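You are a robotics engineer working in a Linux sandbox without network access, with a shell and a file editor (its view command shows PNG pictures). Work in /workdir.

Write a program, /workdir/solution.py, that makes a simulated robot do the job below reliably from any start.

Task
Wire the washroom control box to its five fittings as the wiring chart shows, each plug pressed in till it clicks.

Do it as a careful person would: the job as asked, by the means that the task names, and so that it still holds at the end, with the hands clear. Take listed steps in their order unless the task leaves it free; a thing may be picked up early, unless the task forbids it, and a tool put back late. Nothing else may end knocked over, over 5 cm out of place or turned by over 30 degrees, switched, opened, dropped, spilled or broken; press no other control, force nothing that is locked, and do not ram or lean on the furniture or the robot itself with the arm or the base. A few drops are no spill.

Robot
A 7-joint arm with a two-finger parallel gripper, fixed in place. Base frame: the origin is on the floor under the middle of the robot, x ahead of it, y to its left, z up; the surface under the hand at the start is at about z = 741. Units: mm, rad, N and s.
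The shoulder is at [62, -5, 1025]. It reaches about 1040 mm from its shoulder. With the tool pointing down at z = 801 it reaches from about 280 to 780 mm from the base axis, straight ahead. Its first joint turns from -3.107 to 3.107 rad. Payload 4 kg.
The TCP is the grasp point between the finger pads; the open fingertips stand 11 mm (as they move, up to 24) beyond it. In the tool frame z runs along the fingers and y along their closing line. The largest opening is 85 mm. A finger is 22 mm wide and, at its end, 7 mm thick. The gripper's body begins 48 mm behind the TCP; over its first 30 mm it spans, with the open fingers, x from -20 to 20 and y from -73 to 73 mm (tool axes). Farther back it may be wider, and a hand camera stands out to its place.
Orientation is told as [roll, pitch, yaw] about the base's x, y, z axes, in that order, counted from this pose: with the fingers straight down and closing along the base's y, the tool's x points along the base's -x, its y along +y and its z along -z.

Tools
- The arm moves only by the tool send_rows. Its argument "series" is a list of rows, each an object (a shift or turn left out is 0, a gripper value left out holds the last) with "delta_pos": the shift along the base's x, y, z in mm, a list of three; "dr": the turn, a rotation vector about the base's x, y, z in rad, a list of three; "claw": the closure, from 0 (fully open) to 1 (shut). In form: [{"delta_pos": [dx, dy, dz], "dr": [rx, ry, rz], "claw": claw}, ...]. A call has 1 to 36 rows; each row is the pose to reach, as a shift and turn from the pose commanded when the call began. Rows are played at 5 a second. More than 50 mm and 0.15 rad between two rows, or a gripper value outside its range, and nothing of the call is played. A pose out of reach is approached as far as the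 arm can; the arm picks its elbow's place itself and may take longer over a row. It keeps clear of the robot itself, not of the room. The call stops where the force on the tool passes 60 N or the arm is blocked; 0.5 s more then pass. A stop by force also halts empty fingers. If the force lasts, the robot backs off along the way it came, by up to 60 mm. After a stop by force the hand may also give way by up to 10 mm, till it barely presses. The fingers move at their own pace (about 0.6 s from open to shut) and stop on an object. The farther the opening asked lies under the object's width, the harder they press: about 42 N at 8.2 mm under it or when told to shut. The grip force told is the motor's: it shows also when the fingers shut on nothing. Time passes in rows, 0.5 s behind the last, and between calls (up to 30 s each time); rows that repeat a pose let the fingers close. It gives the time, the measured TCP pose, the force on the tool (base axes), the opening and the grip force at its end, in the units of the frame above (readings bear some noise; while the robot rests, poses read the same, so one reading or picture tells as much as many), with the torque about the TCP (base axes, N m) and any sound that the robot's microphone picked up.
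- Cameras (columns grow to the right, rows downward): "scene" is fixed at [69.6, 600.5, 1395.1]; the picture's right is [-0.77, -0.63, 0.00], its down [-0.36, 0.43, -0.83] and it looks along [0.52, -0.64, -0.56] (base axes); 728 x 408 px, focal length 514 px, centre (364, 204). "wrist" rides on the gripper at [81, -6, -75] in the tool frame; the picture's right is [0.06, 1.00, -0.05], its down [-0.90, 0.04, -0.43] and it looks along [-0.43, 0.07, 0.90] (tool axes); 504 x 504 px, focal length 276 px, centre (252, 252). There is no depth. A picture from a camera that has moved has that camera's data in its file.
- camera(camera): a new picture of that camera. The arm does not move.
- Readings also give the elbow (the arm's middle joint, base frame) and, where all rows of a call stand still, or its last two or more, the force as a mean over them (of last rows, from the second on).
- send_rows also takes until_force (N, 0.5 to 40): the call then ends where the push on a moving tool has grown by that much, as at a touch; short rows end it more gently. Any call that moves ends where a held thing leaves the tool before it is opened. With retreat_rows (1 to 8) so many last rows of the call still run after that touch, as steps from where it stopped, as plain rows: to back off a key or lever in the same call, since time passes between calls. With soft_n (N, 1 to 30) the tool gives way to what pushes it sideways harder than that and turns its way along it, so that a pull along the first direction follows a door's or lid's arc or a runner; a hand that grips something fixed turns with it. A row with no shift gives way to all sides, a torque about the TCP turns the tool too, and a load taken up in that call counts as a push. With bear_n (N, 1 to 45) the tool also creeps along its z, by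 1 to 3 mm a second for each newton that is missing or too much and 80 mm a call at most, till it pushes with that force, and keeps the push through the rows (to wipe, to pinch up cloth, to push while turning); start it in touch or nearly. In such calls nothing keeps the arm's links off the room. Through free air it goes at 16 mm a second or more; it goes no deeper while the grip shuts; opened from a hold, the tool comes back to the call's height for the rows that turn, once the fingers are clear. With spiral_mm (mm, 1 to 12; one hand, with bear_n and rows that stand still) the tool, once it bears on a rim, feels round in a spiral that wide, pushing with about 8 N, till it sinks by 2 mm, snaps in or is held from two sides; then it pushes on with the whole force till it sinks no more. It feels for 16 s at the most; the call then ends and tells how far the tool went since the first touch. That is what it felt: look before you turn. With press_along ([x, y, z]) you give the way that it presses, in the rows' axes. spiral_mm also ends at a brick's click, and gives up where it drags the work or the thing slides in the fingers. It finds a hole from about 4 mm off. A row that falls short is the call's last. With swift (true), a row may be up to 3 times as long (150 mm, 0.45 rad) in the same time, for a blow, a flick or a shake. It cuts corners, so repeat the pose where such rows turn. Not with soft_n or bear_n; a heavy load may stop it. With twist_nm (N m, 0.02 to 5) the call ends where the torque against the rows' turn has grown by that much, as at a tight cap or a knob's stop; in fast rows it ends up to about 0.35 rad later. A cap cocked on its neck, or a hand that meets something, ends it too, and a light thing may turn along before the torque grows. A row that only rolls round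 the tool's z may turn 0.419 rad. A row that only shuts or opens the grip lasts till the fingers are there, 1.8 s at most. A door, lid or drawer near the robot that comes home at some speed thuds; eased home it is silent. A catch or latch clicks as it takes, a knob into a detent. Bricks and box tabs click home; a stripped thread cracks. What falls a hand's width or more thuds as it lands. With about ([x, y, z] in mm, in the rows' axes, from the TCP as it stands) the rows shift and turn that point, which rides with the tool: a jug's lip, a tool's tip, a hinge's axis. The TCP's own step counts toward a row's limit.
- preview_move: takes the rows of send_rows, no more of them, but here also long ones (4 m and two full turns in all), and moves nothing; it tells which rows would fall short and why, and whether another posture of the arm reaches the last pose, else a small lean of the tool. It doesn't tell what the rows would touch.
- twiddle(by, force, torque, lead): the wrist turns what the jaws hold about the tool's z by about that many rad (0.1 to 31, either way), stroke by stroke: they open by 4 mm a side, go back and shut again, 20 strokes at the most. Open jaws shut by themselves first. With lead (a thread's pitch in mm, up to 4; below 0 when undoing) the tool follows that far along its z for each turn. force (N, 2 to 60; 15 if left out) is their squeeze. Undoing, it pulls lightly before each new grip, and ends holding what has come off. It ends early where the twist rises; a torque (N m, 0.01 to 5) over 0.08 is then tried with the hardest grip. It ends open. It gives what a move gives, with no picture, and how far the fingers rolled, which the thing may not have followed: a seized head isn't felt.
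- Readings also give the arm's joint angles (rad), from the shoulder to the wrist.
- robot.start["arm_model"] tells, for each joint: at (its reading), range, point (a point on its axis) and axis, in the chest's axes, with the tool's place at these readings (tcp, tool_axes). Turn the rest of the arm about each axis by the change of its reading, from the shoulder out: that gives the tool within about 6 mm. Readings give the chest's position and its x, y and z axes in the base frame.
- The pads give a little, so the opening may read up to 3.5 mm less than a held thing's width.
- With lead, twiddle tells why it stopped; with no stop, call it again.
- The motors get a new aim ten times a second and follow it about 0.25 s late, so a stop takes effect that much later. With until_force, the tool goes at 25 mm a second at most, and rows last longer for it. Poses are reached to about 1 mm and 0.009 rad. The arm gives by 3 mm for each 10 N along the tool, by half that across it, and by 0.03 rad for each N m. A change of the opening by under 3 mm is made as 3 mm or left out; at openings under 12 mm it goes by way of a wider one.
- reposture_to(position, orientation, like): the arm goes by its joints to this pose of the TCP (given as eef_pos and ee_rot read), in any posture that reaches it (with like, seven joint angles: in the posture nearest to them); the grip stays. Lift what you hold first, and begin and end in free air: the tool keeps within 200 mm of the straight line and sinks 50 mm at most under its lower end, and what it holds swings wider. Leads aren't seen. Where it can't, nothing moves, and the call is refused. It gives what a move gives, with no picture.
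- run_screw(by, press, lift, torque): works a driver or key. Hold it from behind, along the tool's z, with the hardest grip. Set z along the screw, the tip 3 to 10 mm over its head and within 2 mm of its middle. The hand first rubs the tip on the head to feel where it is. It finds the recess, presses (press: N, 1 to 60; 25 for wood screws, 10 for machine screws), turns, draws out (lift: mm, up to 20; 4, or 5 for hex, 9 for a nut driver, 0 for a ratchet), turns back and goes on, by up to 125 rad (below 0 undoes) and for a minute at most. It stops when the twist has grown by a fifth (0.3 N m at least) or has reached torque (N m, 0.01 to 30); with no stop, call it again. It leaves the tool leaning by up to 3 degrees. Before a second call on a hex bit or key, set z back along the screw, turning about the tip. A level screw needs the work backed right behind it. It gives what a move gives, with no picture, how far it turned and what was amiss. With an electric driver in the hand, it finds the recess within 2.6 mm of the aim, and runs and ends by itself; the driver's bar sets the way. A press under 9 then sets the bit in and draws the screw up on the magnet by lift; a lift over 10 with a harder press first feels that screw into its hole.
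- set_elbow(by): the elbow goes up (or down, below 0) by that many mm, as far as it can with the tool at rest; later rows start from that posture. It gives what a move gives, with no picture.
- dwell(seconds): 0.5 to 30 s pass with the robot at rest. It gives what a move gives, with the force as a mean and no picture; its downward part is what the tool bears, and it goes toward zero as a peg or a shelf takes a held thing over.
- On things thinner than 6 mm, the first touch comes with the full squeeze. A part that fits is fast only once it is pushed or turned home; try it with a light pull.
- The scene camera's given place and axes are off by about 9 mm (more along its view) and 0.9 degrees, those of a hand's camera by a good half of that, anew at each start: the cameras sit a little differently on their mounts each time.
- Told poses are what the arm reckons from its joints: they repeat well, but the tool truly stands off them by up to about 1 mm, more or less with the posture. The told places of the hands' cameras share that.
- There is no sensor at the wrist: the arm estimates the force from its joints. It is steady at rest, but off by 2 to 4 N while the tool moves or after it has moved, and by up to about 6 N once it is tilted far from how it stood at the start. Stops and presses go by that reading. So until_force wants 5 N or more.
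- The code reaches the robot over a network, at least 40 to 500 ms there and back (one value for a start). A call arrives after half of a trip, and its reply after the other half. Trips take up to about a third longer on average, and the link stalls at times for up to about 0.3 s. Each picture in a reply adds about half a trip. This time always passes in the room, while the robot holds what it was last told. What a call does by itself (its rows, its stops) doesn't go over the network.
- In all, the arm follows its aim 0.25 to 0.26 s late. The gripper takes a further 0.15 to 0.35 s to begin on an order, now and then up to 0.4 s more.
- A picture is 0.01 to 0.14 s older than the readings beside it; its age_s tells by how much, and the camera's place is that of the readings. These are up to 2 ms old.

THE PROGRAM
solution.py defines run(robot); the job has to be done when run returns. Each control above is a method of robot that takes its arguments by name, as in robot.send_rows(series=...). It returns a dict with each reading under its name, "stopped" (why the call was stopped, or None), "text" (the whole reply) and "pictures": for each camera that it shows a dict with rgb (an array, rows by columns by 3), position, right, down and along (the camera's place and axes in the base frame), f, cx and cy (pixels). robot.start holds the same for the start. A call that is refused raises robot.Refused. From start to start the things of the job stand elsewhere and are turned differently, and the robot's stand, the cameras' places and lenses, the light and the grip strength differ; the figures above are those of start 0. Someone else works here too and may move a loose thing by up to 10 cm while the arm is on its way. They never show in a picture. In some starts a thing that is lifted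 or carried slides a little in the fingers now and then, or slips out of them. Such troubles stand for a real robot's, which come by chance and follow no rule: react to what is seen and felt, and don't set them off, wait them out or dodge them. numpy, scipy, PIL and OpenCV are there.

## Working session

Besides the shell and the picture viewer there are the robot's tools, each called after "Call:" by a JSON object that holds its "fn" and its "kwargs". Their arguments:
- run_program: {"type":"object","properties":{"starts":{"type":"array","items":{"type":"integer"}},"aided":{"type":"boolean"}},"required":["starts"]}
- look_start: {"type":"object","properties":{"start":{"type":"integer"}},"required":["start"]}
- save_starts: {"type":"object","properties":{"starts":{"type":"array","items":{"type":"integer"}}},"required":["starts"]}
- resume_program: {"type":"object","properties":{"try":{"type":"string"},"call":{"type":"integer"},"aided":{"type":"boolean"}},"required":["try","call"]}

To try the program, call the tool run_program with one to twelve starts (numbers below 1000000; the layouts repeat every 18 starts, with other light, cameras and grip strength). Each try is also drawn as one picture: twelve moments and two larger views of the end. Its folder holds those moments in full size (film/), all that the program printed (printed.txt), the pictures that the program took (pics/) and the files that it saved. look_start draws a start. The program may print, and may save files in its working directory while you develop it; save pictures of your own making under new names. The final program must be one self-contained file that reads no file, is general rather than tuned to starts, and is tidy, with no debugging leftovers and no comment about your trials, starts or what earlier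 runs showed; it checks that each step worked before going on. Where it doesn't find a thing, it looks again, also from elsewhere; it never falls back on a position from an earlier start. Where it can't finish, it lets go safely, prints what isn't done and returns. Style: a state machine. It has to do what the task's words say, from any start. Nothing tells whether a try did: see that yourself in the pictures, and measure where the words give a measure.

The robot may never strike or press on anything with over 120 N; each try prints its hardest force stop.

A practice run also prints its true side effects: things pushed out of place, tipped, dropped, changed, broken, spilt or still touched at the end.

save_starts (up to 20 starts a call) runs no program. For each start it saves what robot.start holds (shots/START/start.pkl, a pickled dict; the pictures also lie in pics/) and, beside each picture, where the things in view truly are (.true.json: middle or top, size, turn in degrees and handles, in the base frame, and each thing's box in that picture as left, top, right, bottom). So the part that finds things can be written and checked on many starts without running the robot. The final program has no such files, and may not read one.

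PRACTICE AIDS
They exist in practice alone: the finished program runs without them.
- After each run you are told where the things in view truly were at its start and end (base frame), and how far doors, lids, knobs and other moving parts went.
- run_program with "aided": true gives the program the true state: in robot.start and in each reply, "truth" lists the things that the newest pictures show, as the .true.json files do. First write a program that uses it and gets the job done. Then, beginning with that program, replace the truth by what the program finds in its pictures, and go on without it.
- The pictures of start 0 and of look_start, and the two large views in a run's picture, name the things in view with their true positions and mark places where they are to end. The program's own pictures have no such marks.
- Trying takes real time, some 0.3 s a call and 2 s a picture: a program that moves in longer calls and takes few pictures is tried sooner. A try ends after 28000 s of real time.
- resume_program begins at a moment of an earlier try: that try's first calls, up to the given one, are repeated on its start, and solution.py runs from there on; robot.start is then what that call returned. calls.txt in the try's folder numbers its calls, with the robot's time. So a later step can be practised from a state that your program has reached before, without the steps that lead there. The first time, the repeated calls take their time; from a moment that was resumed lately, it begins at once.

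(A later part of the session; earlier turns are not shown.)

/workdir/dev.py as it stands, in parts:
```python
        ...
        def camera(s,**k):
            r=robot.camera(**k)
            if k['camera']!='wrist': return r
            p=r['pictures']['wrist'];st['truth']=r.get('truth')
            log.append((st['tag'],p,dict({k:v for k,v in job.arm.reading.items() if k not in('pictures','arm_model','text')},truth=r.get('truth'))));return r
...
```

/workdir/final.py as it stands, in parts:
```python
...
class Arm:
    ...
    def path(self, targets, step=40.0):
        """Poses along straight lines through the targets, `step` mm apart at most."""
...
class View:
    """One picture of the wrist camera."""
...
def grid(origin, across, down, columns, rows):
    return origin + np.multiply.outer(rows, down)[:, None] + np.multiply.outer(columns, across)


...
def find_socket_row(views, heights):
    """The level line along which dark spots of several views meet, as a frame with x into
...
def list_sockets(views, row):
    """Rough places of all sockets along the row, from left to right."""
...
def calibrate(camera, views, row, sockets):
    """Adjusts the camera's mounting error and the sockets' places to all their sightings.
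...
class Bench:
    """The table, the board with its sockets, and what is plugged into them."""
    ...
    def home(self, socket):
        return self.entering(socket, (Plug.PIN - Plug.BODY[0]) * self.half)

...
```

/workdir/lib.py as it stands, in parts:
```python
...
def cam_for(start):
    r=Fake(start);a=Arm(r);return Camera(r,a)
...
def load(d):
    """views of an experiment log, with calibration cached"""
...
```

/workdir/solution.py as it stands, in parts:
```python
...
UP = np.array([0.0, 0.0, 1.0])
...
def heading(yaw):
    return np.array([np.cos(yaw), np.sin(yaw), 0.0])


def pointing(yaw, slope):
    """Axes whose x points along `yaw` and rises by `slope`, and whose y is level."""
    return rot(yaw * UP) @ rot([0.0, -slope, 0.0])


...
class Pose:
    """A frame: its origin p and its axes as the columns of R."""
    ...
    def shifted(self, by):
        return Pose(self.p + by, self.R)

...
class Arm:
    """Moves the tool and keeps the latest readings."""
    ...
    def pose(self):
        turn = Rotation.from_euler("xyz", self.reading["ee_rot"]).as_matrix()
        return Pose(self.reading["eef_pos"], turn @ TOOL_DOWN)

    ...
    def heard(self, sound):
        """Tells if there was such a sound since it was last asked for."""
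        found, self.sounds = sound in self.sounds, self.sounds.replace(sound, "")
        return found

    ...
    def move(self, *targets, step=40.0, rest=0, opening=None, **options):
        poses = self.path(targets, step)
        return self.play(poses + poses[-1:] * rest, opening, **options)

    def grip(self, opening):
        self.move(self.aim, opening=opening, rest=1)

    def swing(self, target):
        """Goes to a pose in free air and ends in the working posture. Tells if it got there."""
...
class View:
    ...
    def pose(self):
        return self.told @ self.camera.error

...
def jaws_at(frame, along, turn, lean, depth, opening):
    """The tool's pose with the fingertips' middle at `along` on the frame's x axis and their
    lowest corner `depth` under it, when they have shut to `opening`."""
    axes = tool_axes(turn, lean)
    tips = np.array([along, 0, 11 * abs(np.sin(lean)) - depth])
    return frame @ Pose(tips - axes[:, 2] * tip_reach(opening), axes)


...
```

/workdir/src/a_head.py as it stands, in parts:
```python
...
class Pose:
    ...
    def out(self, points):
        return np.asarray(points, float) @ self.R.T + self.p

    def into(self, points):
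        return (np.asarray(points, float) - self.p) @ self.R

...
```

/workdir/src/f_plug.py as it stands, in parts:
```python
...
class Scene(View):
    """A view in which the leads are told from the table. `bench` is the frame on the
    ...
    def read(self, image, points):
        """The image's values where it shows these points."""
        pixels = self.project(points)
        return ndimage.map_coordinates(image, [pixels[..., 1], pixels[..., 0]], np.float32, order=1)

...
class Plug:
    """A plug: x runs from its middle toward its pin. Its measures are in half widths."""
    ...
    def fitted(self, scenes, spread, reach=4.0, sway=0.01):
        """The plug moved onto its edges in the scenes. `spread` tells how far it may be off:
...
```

```bash
cd /workdir; cat > exp9.py <<'E'

def NOTE(*a): pass
def run(robot):
    np.set_printoptions(precision=1,suppress=True,linewidth=200)
    arm=Arm(robot)
    def tr():
        r=robot.camera(camera='wrist')
        return sorted([t for t in r['truth'] if t['name'].endswith('plug')],key=lambda t:-t['centre'][1])
    T=tr()
    for t in T: print(t['name'],t['centre'],t['yaw'],t['tilt'])
    yaw=0.062;ax=heading(yaw)
    for name,y in (('blue plug',4),('black plug',40),('red plug',111)):
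        t=min([t for t in T if t['name']==name],key=lambda t:abs(t['centre'][1]-y))
        tool=jaws_at(Pose(t['centre'],pointing(yaw,0)),-1,0,0.25,5.2,15)
        arm.grip(26)
        arm.swing(tool.shifted(90*UP-20*ax))
        print(name,arm.move(tool,step=4,until_force=8));arm.grip(0);print('grip',arm.opening,arm.force,arm.reading.get('heard'))
        arm.move(arm.aim,rest=2)
        for k in range(1,12):
            arm.move(tool.shifted(-1.5*k*ax),rest=1)
            print(k,round((arm.pose.p-tool.p)@ax,1),arm.force,arm.reading.get('heard'))
            if arm.heard('pop'): break
        arm.grip(26);arm.move(arm.aim.shifted(90*UP-20*ax),step=20)
E
cat src/*.py exp9.py > solution.py
```

```text
(no output)
```

Call:
{"fn": "resume_program", "kwargs": {"try": "024_start655511", "call": 486, "aided": true}}

```text
start 655511: the program ran to its end; ended at 1346 s after 44 calls; force stops 0; side effects: none; picture: runs/025_start655511/film.png
truly, at the start (base frame, mm): red lead middle [552.0, 157.0, 748.0]; red plug middle [666.0, 233.0, 752.0], turned -62.0 degrees; red plug middle [654.0, 154.0, 752.0], turned -60.0 degrees; green lead middle [531.0, -201.0, 749.0]; green plug middle [598.0, -181.0, 752.0], turned -115.0 degrees; green plug middle [681.0, -259.0, 752.0], turned -108.0 degrees; black lead middle [490.0, 89.0, 747.0]; black plug middle [608.0, 100.0, 752.0], turned -101.0 degrees; black plug middle [597.0, 37.0, 752.0], turned -100.0 degrees; blue lead middle [523.0, 389.0, 747.0]; blue plug middle [644.0, 410.0, 752.0], turned -97.0 degrees; blue plug middle [627.0, 362.0, 752.0], turned -79.0 degrees; yellow lead middle [497.0, -98.0, 747.0]; yellow plug middle [570.0, -5.0, 752.0], turned -63.0 degrees; yellow plug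 middle [616.0, -72.0, 752.0], turned -50.0 degrees
truly, at the end (base frame, mm): red lead middle [588.0, 267.0, 763.0]; red plug middle [691.0, 116.0, 755.0], turned 37.0 degrees; red plug middle [679.0, 394.0, 791.0], turned 94.0 degrees; green lead middle [607.0, 113.0, 769.0]; green plug middle [699.0, 75.0, 791.0], turned -86.0 degrees; green plug middle [692.0, 195.0, 791.0], turned -86.0 degrees; black lead middle [589.0, 200.0, 758.0]; black plug middle [695.0, 57.0, 753.0], turned 38.0 degrees; black plug middle [685.0, 294.0, 791.0], turned 94.0 degrees; blue lead middle [606.0, -121.0, 767.0]; blue plug middle [689.0, 15.0, 755.0], turned -111.0 degrees; yellow lead middle [597.0, -84.0, 766.0]; yellow plug middle [706.0, -32.0, 791.0], turned -86.0 degrees; wiring chart middle [924.0, 119.0, 924.0], turned -85.0 degrees
red plug [679.0, 394.0, 791.0] 94.0 91
black plug [685.0, 294.0, 791.0] 94.0 91
green plug [692.0, 195.0, 791.0] -86.0 90
red plug [697.0, 111.0, 791.0] -87.0 91
green plug [699.0, 75.0, 791.0] -86.0 90
black plug [701.0, 40.0, 791.0] -87.0 91
blue plug [702.0, 4.0, 790.0] -87.0 93
yellow plug [706.0, -32.0, 791.0] -86.0 90
yellow plug [711.0, -115.0, 791.0] -86.0 91
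blue plug [717.0, -217.0, 791.0] 92.0 91
blue plug None
grip 14.8 [-1.1  0.2  0.6] None
1 -0.0 [2.6 0.1 0.5] None
2 -0.0 [4.2 0.8 0.4] None
3 -0.1 [7.9 1.7 1.3] None
4 -1.0 [10.3  0.3  1. ] None
5 -2.4 [10.4  0.4  1.4] None
6 -9.4 [ 0.2 -0.8 -0.1] pop
black plug None
grip 14.4 [ 0.9 -1.5  2.7] None
1 0.1 [ 4.3 -2.   2.5] None
2 0.1 [ 6.3 -1.4  2.5] None
3 -0.0 [10.6 -0.8  2.4] None
4 -0.1 [13.3 -1.3  2.2] None
5 -0.2 [16.2 -1.5  2.4] None
6 -0.4 [18.1 -0.9  2.4] None
7 -3.1 [16.8  0.2  1.2] None
8 -12.0 [-1.  -1.2  1.2] pop
red plug None
grip 14.4 [ 1.1 -0.6  1.5] None
1 0.0 [3.5 0.5 1.5] None
2 -0.1 [7.8 1.1 1.4] None
3 -0.2 [10.6  1.   1.4] None
4 -0.3 [14.4  1.   1.4] None
5 -0.3 [17.8  1.   0.8] None
6 -1.7 [16.5  1.2  0.4] None
7 -3.5 [17.7  1.6  1.1] None
8 -11.8 [ 0.9 -0.5  0.4] pop
```

```bash
cd /workdir; cat > solution.py <<'E'
def run(robot):
    print(robot.start['text'][:700])
    r=robot.camera(camera='wrist')
    for t in r['truth']:
        if t['name']=='blue plug': print(t['name'],t['centre'],t['yaw'],t['tilt'])
E
```

```text
(no output)
```

Call:
{"fn": "resume_program", "kwargs": {"try": "024_start655511", "call": 144, "aided": true}}

```text
start 655511: the program ran to its end; ended at 423 s after 1 calls; force stops 0; side effects: cw blue lead b is still touched; picture: runs/026_start655511/film.png
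truly, at the start (base frame, mm): red lead middle [552.0, 157.0, 748.0]; red plug middle [666.0, 233.0, 752.0], turned -62.0 degrees; red plug middle [654.0, 154.0, 752.0], turned -60.0 degrees; green lead middle [531.0, -201.0, 749.0]; green plug middle [598.0, -181.0, 752.0], turned -115.0 degrees; green plug middle [681.0, -259.0, 752.0], turned -108.0 degrees; black lead middle [490.0, 89.0, 747.0]; black plug middle [608.0, 100.0, 752.0], turned -101.0 degrees; black plug middle [597.0, 37.0, 752.0], turned -100.0 degrees; blue lead middle [523.0, 389.0, 747.0]; blue plug middle [644.0, 410.0, 752.0], turned -97.0 degrees; blue plug middle [627.0, 362.0, 752.0], turned -79.0 degrees; yellow lead middle [497.0, -98.0, 747.0]; yellow plug middle [570.0, -5.0, 752.0], turned -63.0 degrees; yellow plug middle [616.0, -72.0, 752.0], turned -50.0 degrees
truly, at the end (base frame, mm): red lead middle [569.0, 129.0, 747.0]; red plug middle [662.0, 227.0, 752.0], turned -50.0 degrees; red plug middle [673.0, 148.0, 752.0], turned -42.0 degrees; green plug middle [681.0, -259.0, 752.0], turned -108.0 degrees; black lead middle [595.0, 177.0, 773.0]; black plug middle [701.0, 40.0, 791.0], turned -87.0 degrees; black plug middle [685.0, 294.0, 791.0], turned 94.0 degrees; blue lead middle [571.0, -120.0, 772.0]; blue plug middle [704.0, 4.0, 791.0], turned -86.0 degrees; yellow lead middle [497.0, -98.0, 747.0]; yellow plug middle [570.0, -5.0, 752.0], turned -63.0 degrees; yellow plug middle [616.0, -72.0, 752.0], turned -50.0 degrees; wiring chart middle [924.0, 119.0, 924.0], turned -85.0 degrees
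time_s: 422.9
eef_pos: [697.0, 3.8, 813.4]
ee_rot: [0.002, -0.241, 0.061]
ft_force: [-1.3, -0.7, 0.2]
mean force: [-8.73, -1.49, 0.71]
wrist_torque: [-0.05, -0.02, -0.09]
gripper_width: 14.4
grasp_force: 27.3
joint angles: [0.506, 1.052, 1.045, 1.407, 2.03, -1.037, 0.778]
elbow: [386.1, 171.0, 1228.1]
joints allow a turn about the tool's z of: [3.84, -2.793]
the tool went since the first touch: [5.3, 0.2, 0.2]
chest position: [0.0, -0.1, 1024.8]
chest axes: [[1.0, 0.0, 0.0], [0.0, 1.0, 0.0], [0.0, 0.0, 1.0]]
heard: snap
stopped in row 3: it sank and bears again, or is held from two sides; the commanded pose is now the measured one
blue plug [620.0, -277.0, 752.0] 34.0 90
blue plug [704.0, 4.0, 791.0] -86.0 90
```

Call:
{"fn": "resume_program", "kwargs": {"try": "024_start655511", "call": 145, "aided": true}}

```text
start 655511: the program ran to its end; ended at 425 s after 1 calls; force stops 0; side effects: cw blue lead b is still touched; picture: runs/027_start655511/film.png
truly, at the start (base frame, mm): red lead middle [552.0, 157.0, 748.0]; red plug middle [666.0, 233.0, 752.0], turned -62.0 degrees; red plug middle [654.0, 154.0, 752.0], turned -60.0 degrees; green lead middle [531.0, -201.0, 749.0]; green plug middle [598.0, -181.0, 752.0], turned -115.0 degrees; green plug middle [681.0, -259.0, 752.0], turned -108.0 degrees; black lead middle [490.0, 89.0, 747.0]; black plug middle [608.0, 100.0, 752.0], turned -101.0 degrees; black plug middle [597.0, 37.0, 752.0], turned -100.0 degrees; blue lead middle [523.0, 389.0, 747.0]; blue plug middle [644.0, 410.0, 752.0], turned -97.0 degrees; blue plug middle [627.0, 362.0, 752.0], turned -79.0 degrees; yellow lead middle [497.0, -98.0, 747.0]; yellow plug middle [570.0, -5.0, 752.0], turned -63.0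 degrees; yellow plug middle [616.0, -72.0, 752.0], turned -50.0 degrees
truly, at the end (base frame, mm): red lead middle [569.0, 129.0, 747.0]; red plug middle [662.0, 227.0, 752.0], turned -50.0 degrees; red plug middle [673.0, 148.0, 752.0], turned -42.0 degrees; green plug middle [681.0, -259.0, 752.0], turned -108.0 degrees; black lead middle [595.0, 177.0, 773.0]; black plug middle [701.0, 40.0, 791.0], turned -87.0 degrees; black plug middle [685.0, 294.0, 791.0], turned 94.0 degrees; blue lead middle [571.0, -119.0, 772.0]; blue plug middle [704.0, 4.0, 791.0], turned -86.0 degrees; yellow lead middle [497.0, -98.0, 747.0]; yellow plug middle [570.0, -5.0, 752.0], turned -63.0 degrees; yellow plug middle [616.0, -72.0, 752.0], turned -50.0 degrees; wiring chart middle [924.0, 119.0, 924.0], turned -85.0 degrees
time_s: 424.6
eef_pos: [697.2, 3.8, 813.7]
ee_rot: [0.004, -0.231, 0.061]
ft_force: [-2.3, -0.8, 0.1]
wrist_torque: [-0.02, -0.02, -0.1]
gripper_width: 14.4
grasp_force: 27.4
joint angles: [0.499, 1.056, 1.045, 1.391, 2.04, -1.052, 0.766]
elbow: [388.0, 169.1, 1227.2]
joints allow a turn about the tool's z of: [3.84, -2.793]
chest position: [0.0, -0.1, 1024.8]
chest axes: [[1.0, 0.0, 0.0], [0.0, 1.0, 0.0], [0.0, 0.0, 1.0]]
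stopped in row 6: the force on the tool changed by as much as was asked; the commanded pose now lies on the row's line, as far along as the tool got
blue plug [704.0, 4.0, 791.0] -86.0 89
```

Call:
{"fn": "resume_program", "kwargs": {"try": "024_start655511", "call": 147, "aided": true}}

```text
start 655511: the program ran to its end; ended at 428 s after 1 calls; force stops 0; side effects: none; picture: runs/028_start655511/film.png
truly, at the start (base frame, mm): red lead middle [552.0, 157.0, 748.0]; red plug middle [666.0, 233.0, 752.0], turned -62.0 degrees; red plug middle [654.0, 154.0, 752.0], turned -60.0 degrees; green lead middle [531.0, -201.0, 749.0]; green plug middle [598.0, -181.0, 752.0], turned -115.0 degrees; green plug middle [681.0, -259.0, 752.0], turned -108.0 degrees; black lead middle [490.0, 89.0, 747.0]; black plug middle [608.0, 100.0, 752.0], turned -101.0 degrees; black plug middle [597.0, 37.0, 752.0], turned -100.0 degrees; blue lead middle [523.0, 389.0, 747.0]; blue plug middle [644.0, 410.0, 752.0], turned -97.0 degrees; blue plug middle [627.0, 362.0, 752.0], turned -79.0 degrees; yellow lead middle [497.0, -98.0, 747.0]; yellow plug middle [570.0, -5.0, 752.0], turned -63.0 degrees; yellow plug middle [616.0, -72.0, 752.0], turned -50.0 degrees
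truly, at the end (base frame, mm): red lead middle [569.0, 129.0, 747.0]; red plug middle [662.0, 227.0, 752.0], turned -50.0 degrees; red plug middle [673.0, 148.0, 752.0], turned -42.0 degrees; black lead middle [595.0, 177.0, 773.0]; black plug middle [701.0, 40.0, 791.0], turned -87.0 degrees; black plug middle [685.0, 294.0, 791.0], turned 94.0 degrees; blue lead middle [571.0, -119.0, 772.0]; blue plug middle [704.0, 4.0, 791.0], turned -86.0 degrees; yellow lead middle [497.0, -98.0, 747.0]; yellow plug middle [570.0, -5.0, 752.0], turned -63.0 degrees; yellow plug middle [616.0, -72.0, 752.0], turned -50.0 degrees; wiring chart middle [924.0, 119.0, 924.0], turned -85.0 degrees
time_s: 427.7
eef_pos: [681.7, 2.7, 883.0]
ee_rot: [0.002, -0.243, 0.061]
ft_force: [0.6, -0.4, -1.2]
wrist_torque: [0.03, 0.33, -0.14]
gripper_width: 23.6
grasp_force: 0.2
joint angles: [0.541, 0.935, 1.105, 1.408, 2.135, -1.122, 0.731]
elbow: [358.0, 168.1, 1270.2]
joints allow a turn about the tool's z of: [3.84, -2.793]
chest position: [0.0, -0.1, 1024.8]
chest axes: [[1.0, 0.0, 0.0], [0.0, 1.0, 0.0], [0.0, 0.0, 1.0]]
blue plug [704.0, 4.0, 791.0] -86.0 90
```

Call:
{"fn": "resume_program", "kwargs": {"try": "024_start655511", "call": 149, "aided": true}}

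```text
start 655511: the program ran to its end; ended at 431 s after 1 calls; force stops 0; side effects: none; picture: runs/029_start655511/film.png
truly, at the start (base frame, mm): red lead middle [552.0, 157.0, 748.0]; red plug middle [666.0, 233.0, 752.0], turned -62.0 degrees; red plug middle [654.0, 154.0, 752.0], turned -60.0 degrees; green lead middle [531.0, -201.0, 749.0]; green plug middle [598.0, -181.0, 752.0], turned -115.0 degrees; green plug middle [681.0, -259.0, 752.0], turned -108.0 degrees; black lead middle [490.0, 89.0, 747.0]; black plug middle [608.0, 100.0, 752.0], turned -101.0 degrees; black plug middle [597.0, 37.0, 752.0], turned -100.0 degrees; blue lead middle [523.0, 389.0, 747.0]; blue plug middle [644.0, 410.0, 752.0], turned -97.0 degrees; blue plug middle [627.0, 362.0, 752.0], turned -79.0 degrees; yellow lead middle [497.0, -98.0, 747.0]; yellow plug middle [570.0, -5.0, 752.0], turned -63.0 degrees; yellow plug middle [616.0, -72.0, 752.0], turned -50.0 degrees
truly, at the end (base frame, mm): red lead middle [569.0, 129.0, 747.0]; red plug middle [662.0, 227.0, 752.0], turned -50.0 degrees; red plug middle [673.0, 148.0, 752.0], turned -42.0 degrees; black lead middle [595.0, 177.0, 773.0]; black plug middle [701.0, 40.0, 791.0], turned -87.0 degrees; black plug middle [685.0, 294.0, 791.0], turned 94.0 degrees; blue lead middle [571.0, -119.0, 772.0]; blue plug middle [704.0, 4.0, 791.0], turned -86.0 degrees; yellow lead middle [497.0, -98.0, 747.0]; yellow plug middle [570.0, -5.0, 752.0], turned -63.0 degrees; yellow plug middle [616.0, -72.0, 752.0], turned -50.0 degrees; wiring chart middle [924.0, 119.0, 924.0], turned -85.0 degrees
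time_s: 430.4
eef_pos: [681.7, 3.0, 882.5]
ee_rot: [0.002, -0.243, 0.061]
ft_force: [0.4, 0.2, -1.1]
mean force: [0.35, 0.19, -1.23]
wrist_torque: [-0.01, 0.26, -0.16]
gripper_width: 85.1
grasp_force: 0.1
joint angles: [0.541, 0.935, 1.105, 1.408, 2.133, -1.122, 0.731]
elbow: [358.1, 168.0, 1270.1]
joints allow a turn about the tool's z of: [3.84, -2.793]
chest position: [0.0, -0.1, 1024.8]
chest axes: [[1.0, 0.0, 0.0], [0.0, 1.0, 0.0], [0.0, 0.0, 1.0]]
blue plug [704.0, 4.0, 791.0] -86.0 90
```

```bash
cd /workdir; cat > solution.py <<'E'
def run(robot):
    for c in ('wrist','scene'):
        r=robot.camera(camera=c)
        for t in r['truth']:
            if t['name']=='blue plug': print(t['name'],t['centre'],t['yaw'],t['tilt'])
E
sed -n 395,460p runs/024_start655511/calls.txt | awk '{printf "%s:%s:%s ", $1,$2,substr($4,1,4)}'
```

```text
395:1099.2:send 396:1101.8:send 397:1119.1:send 398:1122.7:send 399:1123.8:send 400:1124.8:send 401:1125.9:send 402:1127.0:send 403:1128.0:send 404:1129.2:send 405:1130.2:send 406:1131.9:send 407:1133.4:send 408:1134.3:send 409:1136.1:send 410:1138.8:repo 411:1138.9:came 412:1141.2:repo 413:1141.4:came 414:1143.8:repo 415:1143.9:came 416:1146.3:repo 417:1146.4:came 418:1150.4:repo 419:1150.5:came 420:1155.3:repo 421:1155.5:came 422:1161.0:repo 423:1161.1:came 424:1163.6:send 425:1165.2:repo 426:1166.4:send 427:1166.7:came 428:1170.1:send 429:1171.5:send 430:1173.5:send 431:1178.6:send 432:1178.8:came 433:1181.2:send 434:1182.7:send 435:1185.5:send 436:1196.0:send 437:1197.9:send 438:1199.4:send 439:1200.9:send 440:1201.7:send 441:1203.8:send 442:1204.7:send 443:1206.0:send 444:1210.2:repo 445:1211.5:send 446:1211.7:came 447:1214.4:repo 448:1214.6:came 449:1217.4:repo 450:1217.5:came 451:1220.8:repo 452:1220.9:came 453:1223.8:repo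 454:1223.9:came 455:1226.9:repo 456:1227.1:came 457:1230.0:repo 458:1230.2:came 459:1233.2:repo 460:1233.4:came 
```

Call:
{"fn": "resume_program", "kwargs": {"try": "024_start655511", "call": 340, "aided": true}}

```text
start 655511: the program ran to its end; ended at 945 s after 2 calls; force stops 0; side effects: none; picture: runs/030_start655511/film.png
truly, at the start (base frame, mm): red lead middle [552.0, 157.0, 748.0]; red plug middle [666.0, 233.0, 752.0], turned -62.0 degrees; red plug middle [654.0, 154.0, 752.0], turned -60.0 degrees; green lead middle [531.0, -201.0, 749.0]; green plug middle [598.0, -181.0, 752.0], turned -115.0 degrees; green plug middle [681.0, -259.0, 752.0], turned -108.0 degrees; black lead middle [490.0, 89.0, 747.0]; black plug middle [608.0, 100.0, 752.0], turned -101.0 degrees; black plug middle [597.0, 37.0, 752.0], turned -100.0 degrees; blue lead middle [523.0, 389.0, 747.0]; blue plug middle [644.0, 410.0, 752.0], turned -97.0 degrees; blue plug middle [627.0, 362.0, 752.0], turned -79.0 degrees; yellow lead middle [497.0, -98.0, 747.0]; yellow plug middle [570.0, -5.0, 752.0], turned -63.0 degrees; yellow plug middle [616.0, -72.0, 752.0], turned -50.0 degrees
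truly, at the end (base frame, mm): red lead middle [594.0, 253.0, 772.0]; red plug middle [697.0, 111.0, 791.0], turned -87.0 degrees; red plug middle [679.0, 394.0, 791.0], turned 94.0 degrees; green lead middle [607.0, 111.0, 771.0]; green plug middle [699.0, 75.0, 791.0], turned -86.0 degrees; green plug middle [692.0, 195.0, 791.0], turned -86.0 degrees; black lead middle [601.0, 182.0, 771.0]; black plug middle [701.0, 40.0, 791.0], turned -87.0 degrees; black plug middle [685.0, 294.0, 791.0], turned 94.0 degrees; blue lead middle [609.0, -131.0, 774.0]; blue plug middle [718.0, -218.0, 791.0], turned 94.0 degrees; blue plug middle [704.0, 4.0, 791.0], turned -86.0 degrees; yellow lead middle [496.0, -98.0, 747.0]; yellow plug middle [571.0, -5.0, 752.0], turned -61.0 degrees; yellow plug middle [616.0, -71.0, 752.0], turned -60.0 degrees
blue plug [718.0, -218.0, 791.0] 94.0 91
blue plug [704.0, 4.0, 791.0] -86.0 90
blue plug [718.0, -218.0, 791.0] 94.0 91
blue plug [704.0, 4.0, 791.0] -86.0 90
```

```bash
cd /workdir; cp final_v1.py solution.py; cat src/c_cam.py; sed -n 1,135p src/f_plug.py; cat lib.py; grep -h "check [0-9]" runs/02[0-3]*/out.txt | awk '{print $4}' | sort -n | uniq -c
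```

```text
# ---------------------------------------------------------------- the hand camera

def tip_reach(opening):
    """How far the fingertips stand beyond the TCP at this opening."""
    return np.sqrt(57.2 ** 2 - (opening / 2 - 4.9) ** 2) - 32.1


def gripper_boxes(opening):
    """The gripper as boxes in the tool frame, each given by its low and its high corner."""
    gap, tip = opening / 2, tip_reach(opening)
    half = np.array([((-11, gap, tip - 65), (11, gap + 8, tip)),
                     ((-8, gap, tip - 60), (8, gap + 15, tip - 8)),
                     ((-18, gap + 2, -75), (18, gap + 32, tip - 40)),
                     ((-18, 0, -90), (18, 62, -55)),
                     ((-38, 0, -110), (38, 45, -60))])
    return np.vstack([half, np.sort(half * [1, -1, 1], axis=1)])


def box_corners(low, high):
    return np.array(list(itertools.product(*zip(low, high))), float)


class Camera:
    """The wrist camera. `error` is the true camera frame within the told one."""

    def __init__(self, robot, arm):
        self.robot, self.arm = robot, arm
        self.error = Pose(np.zeros(3), np.eye(3))
        self.mount = arm.pose.inverse() @ View(self, robot.start["pictures"]["wrist"], 85).told

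    def shoot(self):
        picture = self.robot.camera(camera="wrist")["pictures"]["wrist"]
        return View(self, picture, self.arm.opening)

    def aimed(self, point, yaw, dip, distance):
        """The tool's pose from which the camera looks at the point, `dip` below level."""
        along = self.mount.R[:, 2]
        axes = tool_axes(yaw, np.pi / 2 - dip - np.arctan2(-along[0], along[2]))
        return Pose(point - axes @ (along * distance + self.mount.p), axes)


class View:
    """One picture of the wrist camera."""

    def __init__(self, camera, picture, opening):
        self.camera, self.opening = camera, opening
        self.rgb = np.asarray(picture["rgb"], np.uint8)
        self.told = Pose(picture["position"],
                         np.transpose([picture[key] for key in ("right", "down", "along")]))
        self.f = picture["f"]
        self.centre = np.array([picture["cx"], picture["cy"]]) - 0.5

    @property
    def pose(self):
        return self.told @ self.camera.error

    @property
    def tool(self):
        return self.told @ self.camera.mount.inverse()

    @property
    def grey(self):
        return self.rgb.astype(np.float32).mean(axis=2)

    def project(self, points):
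        local = self.pose.into(points)
        return self.centre + self.f * local[..., :2] / np.maximum(local[..., 2:], 1.0)

    def rays(self, pixels):
        flat = (np.asarray(pixels, float) - self.centre) / self.f
        return unit(np.concatenate([flat, np.ones_like(flat[..., :1])], -1)) @ self.pose.R.T

    def on_level(self, pixels, height):
        rays, origin = self.rays(pixels), self.pose.p
        return origin + rays * ((height - origin[2]) / np.minimum(rays[..., 2:], -1e-3))

    def paint(self, mask, points, value=1):
        """Fills the outline of a convex body, given by its corners."""
        pixels = np.clip(self.project(points), -4000, 4000)
        cv2.fillConvexPoly(mask, cv2.convexHull(np.round(pixels * 8).astype(np.int32)),
                           value, shift=3)

    def clear(self, margin=3.0):
        """1 where the hand does not hide the room, else 0."""
        mask = np.ones(self.rgb.shape[:2], np.uint8)
        for low, high in gripper_boxes(self.opening):
            self.paint(mask, self.tool.out(box_corners(low - margin, high + margin)), 0)
        return mask


def sample(image, pixels):
    """The image at a two-dimensional array of pixel places; 0 outside it."""
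    places = np.clip(pixels, -99, 9999).astype(np.float32)
    return cv2.remap(image.astype(np.float32), places[..., 0], places[..., 1], cv2.INTER_LINEAR)


def grid(origin, across, down, columns, rows):
    return origin + np.multiply.outer(rows, down)[:, None] + np.multiply.outer(columns, across)


# ---------------------------------------------------------------- leads and plugs

HUES = {"red": 0, "yellow": 47, "green": 120, "blue": 220}
COLOURS = (*HUES, "black")


def colour_strengths(tint):
    """For each lead colour, how clearly (from 0 to over 1) each pixel has it. `tint` is the picture
    divided by the colour of its pale ground."""
    hue, saturation, value = cv2.split(cv2.cvtColor(tint.astype(np.float32), cv2.COLOR_RGB2HSV))
    vivid = np.maximum(saturation * value / np.maximum(value, 0.45) - 0.1, 0) / 0.42
    strengths = {colour: vivid * np.clip((30 - np.abs((hue - centre + 180) % 360 - 180)) / 14, 0, 1)
                 for colour, centre in HUES.items()}
    dark = np.clip((0.72 - value) / 0.42, 0, 1)
    black = dark * np.clip(2.2 - 3 * vivid, 0, 1)
    return dict(strengths, black=black, dark=dark, any=np.maximum(vivid, dark))


class Scene(View):
    """A view in which the leads are told from the table. `bench` is the frame on the
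    table under the sockets."""

    def __init__(self, view, bench, margin=2.0):
        vars(self).update(vars(view))
        self.open = self.clear(margin)
        pixels = np.stack(np.meshgrid(*map(np.arange, self.open.shape[::-1])), axis=-1)
        ahead = bench.into(self.on_level(pixels, bench.p[2]))[..., 0]
        table = (ahead < -20) & (ahead > -420) & (self.open > 0)
        rgb = cv2.GaussianBlur(self.rgb.astype(np.float32), (0, 0), 0.5) + 1
        usual = np.median(rgb[table if table.sum() > 500 else self.open > 0], axis=0)
        low, high = (rgb / usual).min(axis=2), (rgb / usual).max(axis=2)
        bare = (table & (low > 0.6) & (low > 0.82 * high)).astype(np.float32)[..., None]
        ground = ((cv2.blur(rgb * bare, (61, 61)) + 0.01 * usual)
                  / (cv2.blur(bare, (61, 61))[..., None] + 0.01))
        self.strength = colour_strengths(rgb / ground)

    def read(self, image, points):
        """The image's values where it shows these points."""
        pixels = self.project(points)
        return ndimage.map_coordinates(image, [pixels[..., 1], pixels[..., 0]], np.float32, order=1)

    def shows(self, points):
        return self.read(self.open, points) > 0.99

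    def has(self, colour, points):
        """How surely (0 to 1) the picture has the colour at these points."""
        return np.clip(2.5 * self.read(self.strength[colour], points) - 0.75, 0, 1)


class Plug:
    """A plug: x runs from its middle toward its pin. Its measures are in half widths."""

    BODY, PIN, ROUNDING = np.array([1.82, 1.0, 1.0]), 3.2, 0.3

    def __init__(self, colour, pose, half=7.4):
        self.colour, self.pose, self.half = colour, pose, half

    def at(self, pose):
        return Plug(self.colour, pose, self.half)

    @property
    def yaw(self):
        return np.arctan2(self.pose.R[1, 0], self.pose.R[0, 0])

    @property
    def slope(self):
        return np.arcsin(self.pose.R[2, 0])

    @property
    def roll(self):
        """How far it is rolled off its nearest face."""
        return wrap(4 * np.arctan2(self.pose.R[2, 1], self.pose.R[2, 2])) / 4

    def extent(self, direction):
        """How far the body reaches from its middle in this direction."""
        return self.half * (np.abs(direction @ self.pose.R) @ (self.BODY - self.ROUNDING) + self.ROUNDING)

    def hides(self, points, eye, margin=0.0):
        """Which of the points the body stands in front of or behind, seen from `eye`."""
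        eye = self.pose.into(eye)
        rays = self.pose.into(points) - eye + 1e-9
        ends = [(side * (self.BODY * self.half + margin) - eye) / rays for side in (1, -1)]
        return np.minimum(*ends).max(axis=-1) < np.maximum(*ends).min(axis=-1)

    def outline(self, eye):
        """Points along the contour of body and boot as seen from `eye`, and their normals."""
        local = self.pose.into(eye) / self.half
        corners = box_corners(self.ROUNDING - self.BODY, self.BODY - self.ROUNDING)
        side = unit(np.cross([1.0, 1e-6, 0.0], local))
        rays = corners - local
        flat = rays @ np.transpose([side, np.cross(unit(local), side)]) / (rays @ unit(local))[:, None]
        ring = corners[cv2.convexHull((1000 * flat).astype(np.float32), returnPoints=False)[:, 0]]
        points, normals = [], []
        for a, b in zip(ring, np.roll(ring, 1, axis=0)):
            normal = np.cross(b - a, unit(a - local))
            count = int(round(3.5 * np.linalg.norm(normal)))
            normal = unit(normal) * np.sign(normal @ a)
            for share in (np.arange(count) + 0.5) / max(count, 1):
                point = a + share * (b - a) + self.ROUNDING * normal
                if abs(point @ side) > (0.6 if point[0] < 0 else 0.35 * (local[0] > -2)):
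                    points.append(point)
                    normals.append(normal)
        body = len(points)
        for x, sign in itertools.product(np.linspace(-2.1, -3.1, 5), (1, -1)):
            points.append(np.array([x, 0, 0]) + sign * side * (0.76 + 0.12 * x))
            normals.append(sign * side)
        points, normals = self.pose.out(np.array(points) * self.half), normals @ self.pose.R.T
        keep = (np.arange(len(points)) < body) | ~self.hides(points, eye)
        return points[keep], normals[keep]

    def likeness(self, scene, shifts=np.zeros((1, 3))):
        """How well (up to 1) the scene shows the plug here, for each of the shifts."""
        points, normals = self.outline(scene.pose.p)
        spine = self.pose.out(np.outer(np.linspace(-3.6, 1.4, 16), [self.half, 0, 0]))
        inside = np.vstack([points - 1.7 * normals, spine]) + shifts[:, None]
        outside = points + 2.2 * normals + shifts[:, None]
        filled = 0.6 * scene.has(self.colour, inside) + 1.4 * scene.has("any", inside) - 1
        spilt = scene.has(self.colour, outside)
        return (np.where(scene.shows(inside), filled, 0.5).mean(axis=1)
                - 0.5 * np.where(scene.shows(outside), spilt, 0).mean(axis=1))

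    def overlaps(self, other):
        return np.all(np.abs(self.pose.into(other.pose.p)[:2]) < np.array([3.0, 1.5]) * self.half)

    def fitted(self, scenes, spread, reach=4.0, sway=0.01):
        """The plug moved onto its edges in the scenes. `spread` tells how far it may be off:
        along its axes (mm), about them (rad) and in its half width (mm); `sway` how far the
        camera's place may be off in each scene."""
        plug, change = self, np.zeros(7 + 3 * len(scenes))
        prior = 1 / np.square(np.r_[spread, [sway] * 3 * len(scenes)])
        for span in np.geomspace(reach, 1.2, 7):
            steps = np.arange(-span - 2, span + 2.01, 0.25)
            slopes, gaps, weights = [], [], []
            for scene, own, offset in zip(scenes, np.eye(len(scenes)), change[7:].reshape(-1, 3)):
import glob,pickle,numpy as np
np.set_printoptions(precision=2,suppress=True,linewidth=200)
exec(''.join(open(f).read() for f in sorted(glob.glob('/workdir/src/*.py'))))
class Fake:
    def __init__(s,start): s.start=start
def cam_for(start):
    r=Fake(start);a=Arm(r);return Camera(r,a)
import os
def load(d):
    """views of an experiment log, with calibration cached"""
    start,log=pickle.load(open(d+'/log.pkl','rb'));cam=cam_for(start)
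    if 'rgb' not in log[0][1]:
        F=sorted(glob.glob(d+'/pics/*_wrist.png'),key=lambda f:int(f.split('/')[-1].split('_')[0]))[1:]
        if len(F)!=len(log): print('pics',len(F),'log',len(log))
        log=log[:len(F)]
        for f,l in zip(F,log): l[1]['rgb']=cv2.imread(f)[...,::-1]
    V=[View(cam,p,r['gripper_width']) for t,p,r in log]
    for v,(t,p,r) in zip(V,log): v.tag=t;v.truth=r.get('truth')
    if not os.path.exists(d+'/cal.pkl'):
        W=[v for v in V if v.tag=='wide'];row=find_socket_row(W,np.arange(720,860,2.));S=list_sockets(W,row)
        S,n=calibrate(cam,[v for v in V if v.tag in('wide','near')],row,S)
        pickle.dump((S,cam.error.p,cam.error.R),open(d+'/cal.pkl','wb'))
    S,p,R=pickle.load(open(d+'/cal.pkl','rb'));cam.error=Pose(p,R)
    z=float(np.median([t['foot_top_z'][0] for t in start['truth'] if 'plug' in t['name']])) if 'truth' in start else S[0,2]-48
    if os.path.exists(d+'/table.pkl'): z,cam.half=pickle.load(open(d+'/table.pkl','rb'))
    return cam,V,S,z
def tile(ims,cols,name='v/a.png'):
    h=max(i.shape[0] for i in ims);w=max(i.shape[1] for i in ims)
    ims=[cv2.copyMakeBorder(i,0,h-i.shape[0],0,w-i.shape[1],0) for i in ims]
    while len(ims)%cols: ims.append(ims[0]*0)
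    cv2.imwrite(name,np.vstack([np.hstack(ims[j:j+cols]) for j in range(0,len(ims),cols)]))
def crop(v,p,mm=40,size=300,pts=(),text='',img=None):
    c=v.project(p);s=size/(2*mm*v.f/v.pose.into(p)[2])
    M=np.array([[-s,0,size/2+s*c[0]],[0,-s,size/2+s*c[1]]])
    im=cv2.warpAffine(v.rgb[...,::-1].copy() if img is None else img,M,(size,size),flags=cv2.INTER_CUBIC)
    for P,col in pts:
        for q in v.project(np.reshape(P,(-1,3)))@M[:,:2].T+M[:,2]: cv2.circle(im,(int(round(q[0])),int(round(q[1]))),1,col,-1)
    for i,t in enumerate(text.split('\n')): cv2.putText(im,t,(3,12+13*i),0,.4,(255,0,255),1)
    return im

def bench_for(cam,S,z):
    b=Bench(S);b.table=z;b.half=getattr(cam,'half',7.2);return b
     29 0.0
      4 0.5
```

```bash
cd /workdir; cat > gap1.py <<'E'
from lib import *
import json,sys
from multiprocessing import Pool
def NOTE(*a): pass
COL='red black green red green black blue yellow yellow blue'.split()
start0=pickle.load(open('runs/023_start37/log.pkl','rb'))[0]
def get(d):
    if os.path.exists(d+'/chk.pkl'): return pickle.load(open(d+'/chk.pkl','rb'))
    F=sorted(glob.glob(d+'/pics/*_wrist.png'),key=lambda f:int(f.split('/')[-1].split('_')[0]))[1:]
    def pic(f): return dict(json.load(open(f[:-3]+'json')),rgb=cv2.imread(f)[...,::-1])
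    cam=cam_for(start0)
    V=[View(cam,pic(f),85) for f in F[:13]]
    row=find_socket_row(V[:6],np.arange(720,860,2.));S=list_sockets(V[:6],row)
    S,n=calibrate(cam,V,row,S)
    r=(S,cam.error.p,cam.error.R,[pic(f) for f in F[-20:]])
    pickle.dump(r,open(d+'/chk.pkl','wb'));return r
def raw(home,scene):
    gaps, across = np.arange(-10, 12, 0.1), np.linspace(-home.half, home.half, 30)
    rear = home.pose.out(home.half * Plug.BODY * [-1, 0, -0.8])
    points = grid(rear, home.pose.R[:, 1], -home.pose.R[:, 0], across, gaps)
    widths = scene.read(scene.strength[home.colour], points).sum(axis=1)
    return min(gaps[(gaps >= -3) & (widths < 0.8 * widths.max())], default=gaps[-1])
def scenes(d):
    S,p,R,P=get(d);cam=cam_for(start0);cam.error=Pose(p,R);b=Bench(S)
    return b,[Scene(View(cam,q,85),b.frame) for q in P]
def one(d):
    b,V=scenes(d);o=[];o2=[]
    for k in range(10):
        h=Plug(COL[k],b.home(k),b.half);o.append(raw(h,V[2*k]))
        f=h.fitted(V[2*k:2*k+2],(3,.3,.3,.5,.03,.03,.3),4.0);o2.append(-h.pose.into(f.pose.p)[0])
    return d,np.array(o),np.array(o2)
if __name__=='__main__':
    np.set_printoptions(precision=1)
    for d,o,o2 in Pool(6).map(one,sorted(glob.glob('runs/024_*'))): print(d[-6:],o,o2)
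E
nproc; time python3 gap1.py; sed -n 135,175p src/f_plug.py
```

```text
2
600012 [1.4 1.5 1.1 1.2 1.1 1.5 1.3 1.5 1.5 1.3] [ 1.2 -4.8  0.6  1.2  0.7  0.4  0.6  1.2  0.8  0.9]
611101 [-2.9 -2.4 -2.9 -2.9 -2.9 -2.3 -2.9 -2.9 -2.9 -2.8] [-1.1 -5.9 -1.4 -1.  -1.6 -1.7 -1.4 -0.4 -0.9 -1.2]
622208 [-2.8 -2.3 -2.5 -2.5 -2.6 -1.8 -2.2 -2.2 -2.1 -1.7] [-1.1 -7.6 -1.1 -0.9 -1.3 -1.3 -1.1 -0.3 -0.6 -0.5]
633315 [-0.   0.3 -0.3  0.1  0.3  0.6 -0.   0.7  0.3 -0.1] [ 0.4 -7.8 -0.   0.5  0.3 -0.2  0.   0.8  0.3 -0.5]
644404 [ 0.3  0.7 -0.3 -0.2 -0.1  0.4  0.3  0.6  0.2  0.6] [ 1.2 -4.1  0.6  0.8  0.4  0.4  0.4  1.5  0.9  0.7]
655511 [-1.5 -1.3 -2.1 -1.7 -2.  -1.1  0.1 -1.2 -1.1 -1. ] [-0.2 -4.7 -0.7 -0.2 -0.5 -0.4  1.3 -0.2  0.1 -0.1]
666618 [-2.6 -1.8 -2.9 -2.4 -2.9 -1.5 -2.  -2.7 -2.7 -1.8] [-1.  -8.3 -1.3 -0.7 -1.5 -1.  -1.   0.  -0.7 -0.8]
677707 [-0.2 -0.1 -0.6 -0.4 -0.2  0.4  0.1  0.3 -0.1 -0.3] [-0.  -6.5 -0.4 -0.2  0.2 -0.6 -0.   0.4 -0.1 -0.4]
688814 [ 1.6 -2.9  1.4  2.   1.1 -2.9  1.6  2.1  2.6  1.8] [ 0.8 -5.5  0.6  1.5  0.9  0.7  0.8  1.4  1.9  0.9]
            for scene, own, offset in zip(scenes, np.eye(len(scenes)), change[7:].reshape(-1, 3)):
                points, normals = plug.outline(scene.pose.p)
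                arms, points = points - plug.pose.p, points + offset
                lines = points[:, None] + normals[:, None] * steps[:, None]
                profile = scene.read(scene.strength[self.colour], lines)
                drop = np.maximum(profile[:, :-6] - profile[:, 6:], 0)
                peak = steps[3:-3][np.argmax(drop / (1 + (steps[3:-3] / span) ** 2), axis=1)]
                near = drop ** 2 * (np.abs(steps[3:-3] - peak[:, None]) < 1.3) + 1e-9
                slopes.append(np.c_[normals @ self.pose.R, np.cross(arms, normals) @ self.pose.R,
                                    np.sum(arms * normals, axis=1) / plug.half, np.kron(own, normals)])
                gaps.append(near @ steps[3:-3] / near.sum(axis=1))
                seen = scene.shows(points + normals * (gaps[-1][:, None] + 0.5))
                grain = 0.15 + 0.3 * np.linalg.norm(plug.pose.p - scene.pose.p) / scene.f
                weights.append(seen * np.clip(4 * drop.max(axis=1) - 0.4, 0, 1) / grain ** 2)
            slopes, gaps, weights = np.vstack(slopes), np.concatenate(gaps), np.concatenate(weights)
            step = np.zeros(len(change))
            for scale in (span, span / 2, span / 3):
                weighted = slopes.T * weights / (1 + ((gaps - slopes @ step) / scale) ** 2) ** 2
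                step = np.linalg.solve(weighted @ slopes + np.diag(prior),
                                       weighted @ gaps - prior * change)
            change += step
            plug = Plug(self.colour, self.pose @ Pose(change[:3], rot(change[3:6])),
                        self.half + change[6])
        return plug


# Spreads for Plug.fitted: for a plug known to lie flat, and for one that may lie in any way.
LYING = (1.5, 1.5, 0.01, 1e-3, 1e-3, 0.1, 0.05)
ANYHOW = (2, 2, 2, 0.1, 0.1, 0.1, 0.1)


def spot_plugs(scene, colour, bench, half, around, reach):
    """What may be plugs of a colour in one scene, taken to lie flat on the table within
    `reach` of the point `around`."""
    own = (scene.strength[colour] > 0.5).astype(np.uint8)
    bridge = int(7 * scene.f / (scene.pose.p[2] - bench.p[2])) | 1
    whole = cv2.morphologyEx(own, cv2.MORPH_CLOSE, np.ones((bridge, bridge), np.uint8))
    depth = cv2.distanceTransform(whole & (scene.strength["any"] > 0.4) & scene.open, cv2.DIST_L2, 5)
    pixels = np.argwhere((depth > 1.9) & (depth == ndimage.maximum_filter(depth, 5)))
    places = scene.on_level(pixels[:, ::-1], bench.p[2] + half)
    radii = depth[tuple(pixels.T)] * scene.pose.into(places)[:, 2] / scene.f
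real	0m29.104s
user	0m54.616s
sys	0m1.757s
```

```bash
cd /workdir; python3 - <<'E'
import cv2,numpy as np
d='runs/024_start655511/pics/'
ims=[]
for n in (391,393,399,422,424,430):
    im=cv2.imread(d+f'{n}_wrist.png')[::-1,::-1]
    ims.append(im)
cv2.imwrite('v/a.png',np.vstack([np.hstack(ims[:3]),np.hstack(ims[3:])]))
E
```

```text
(no output)
```

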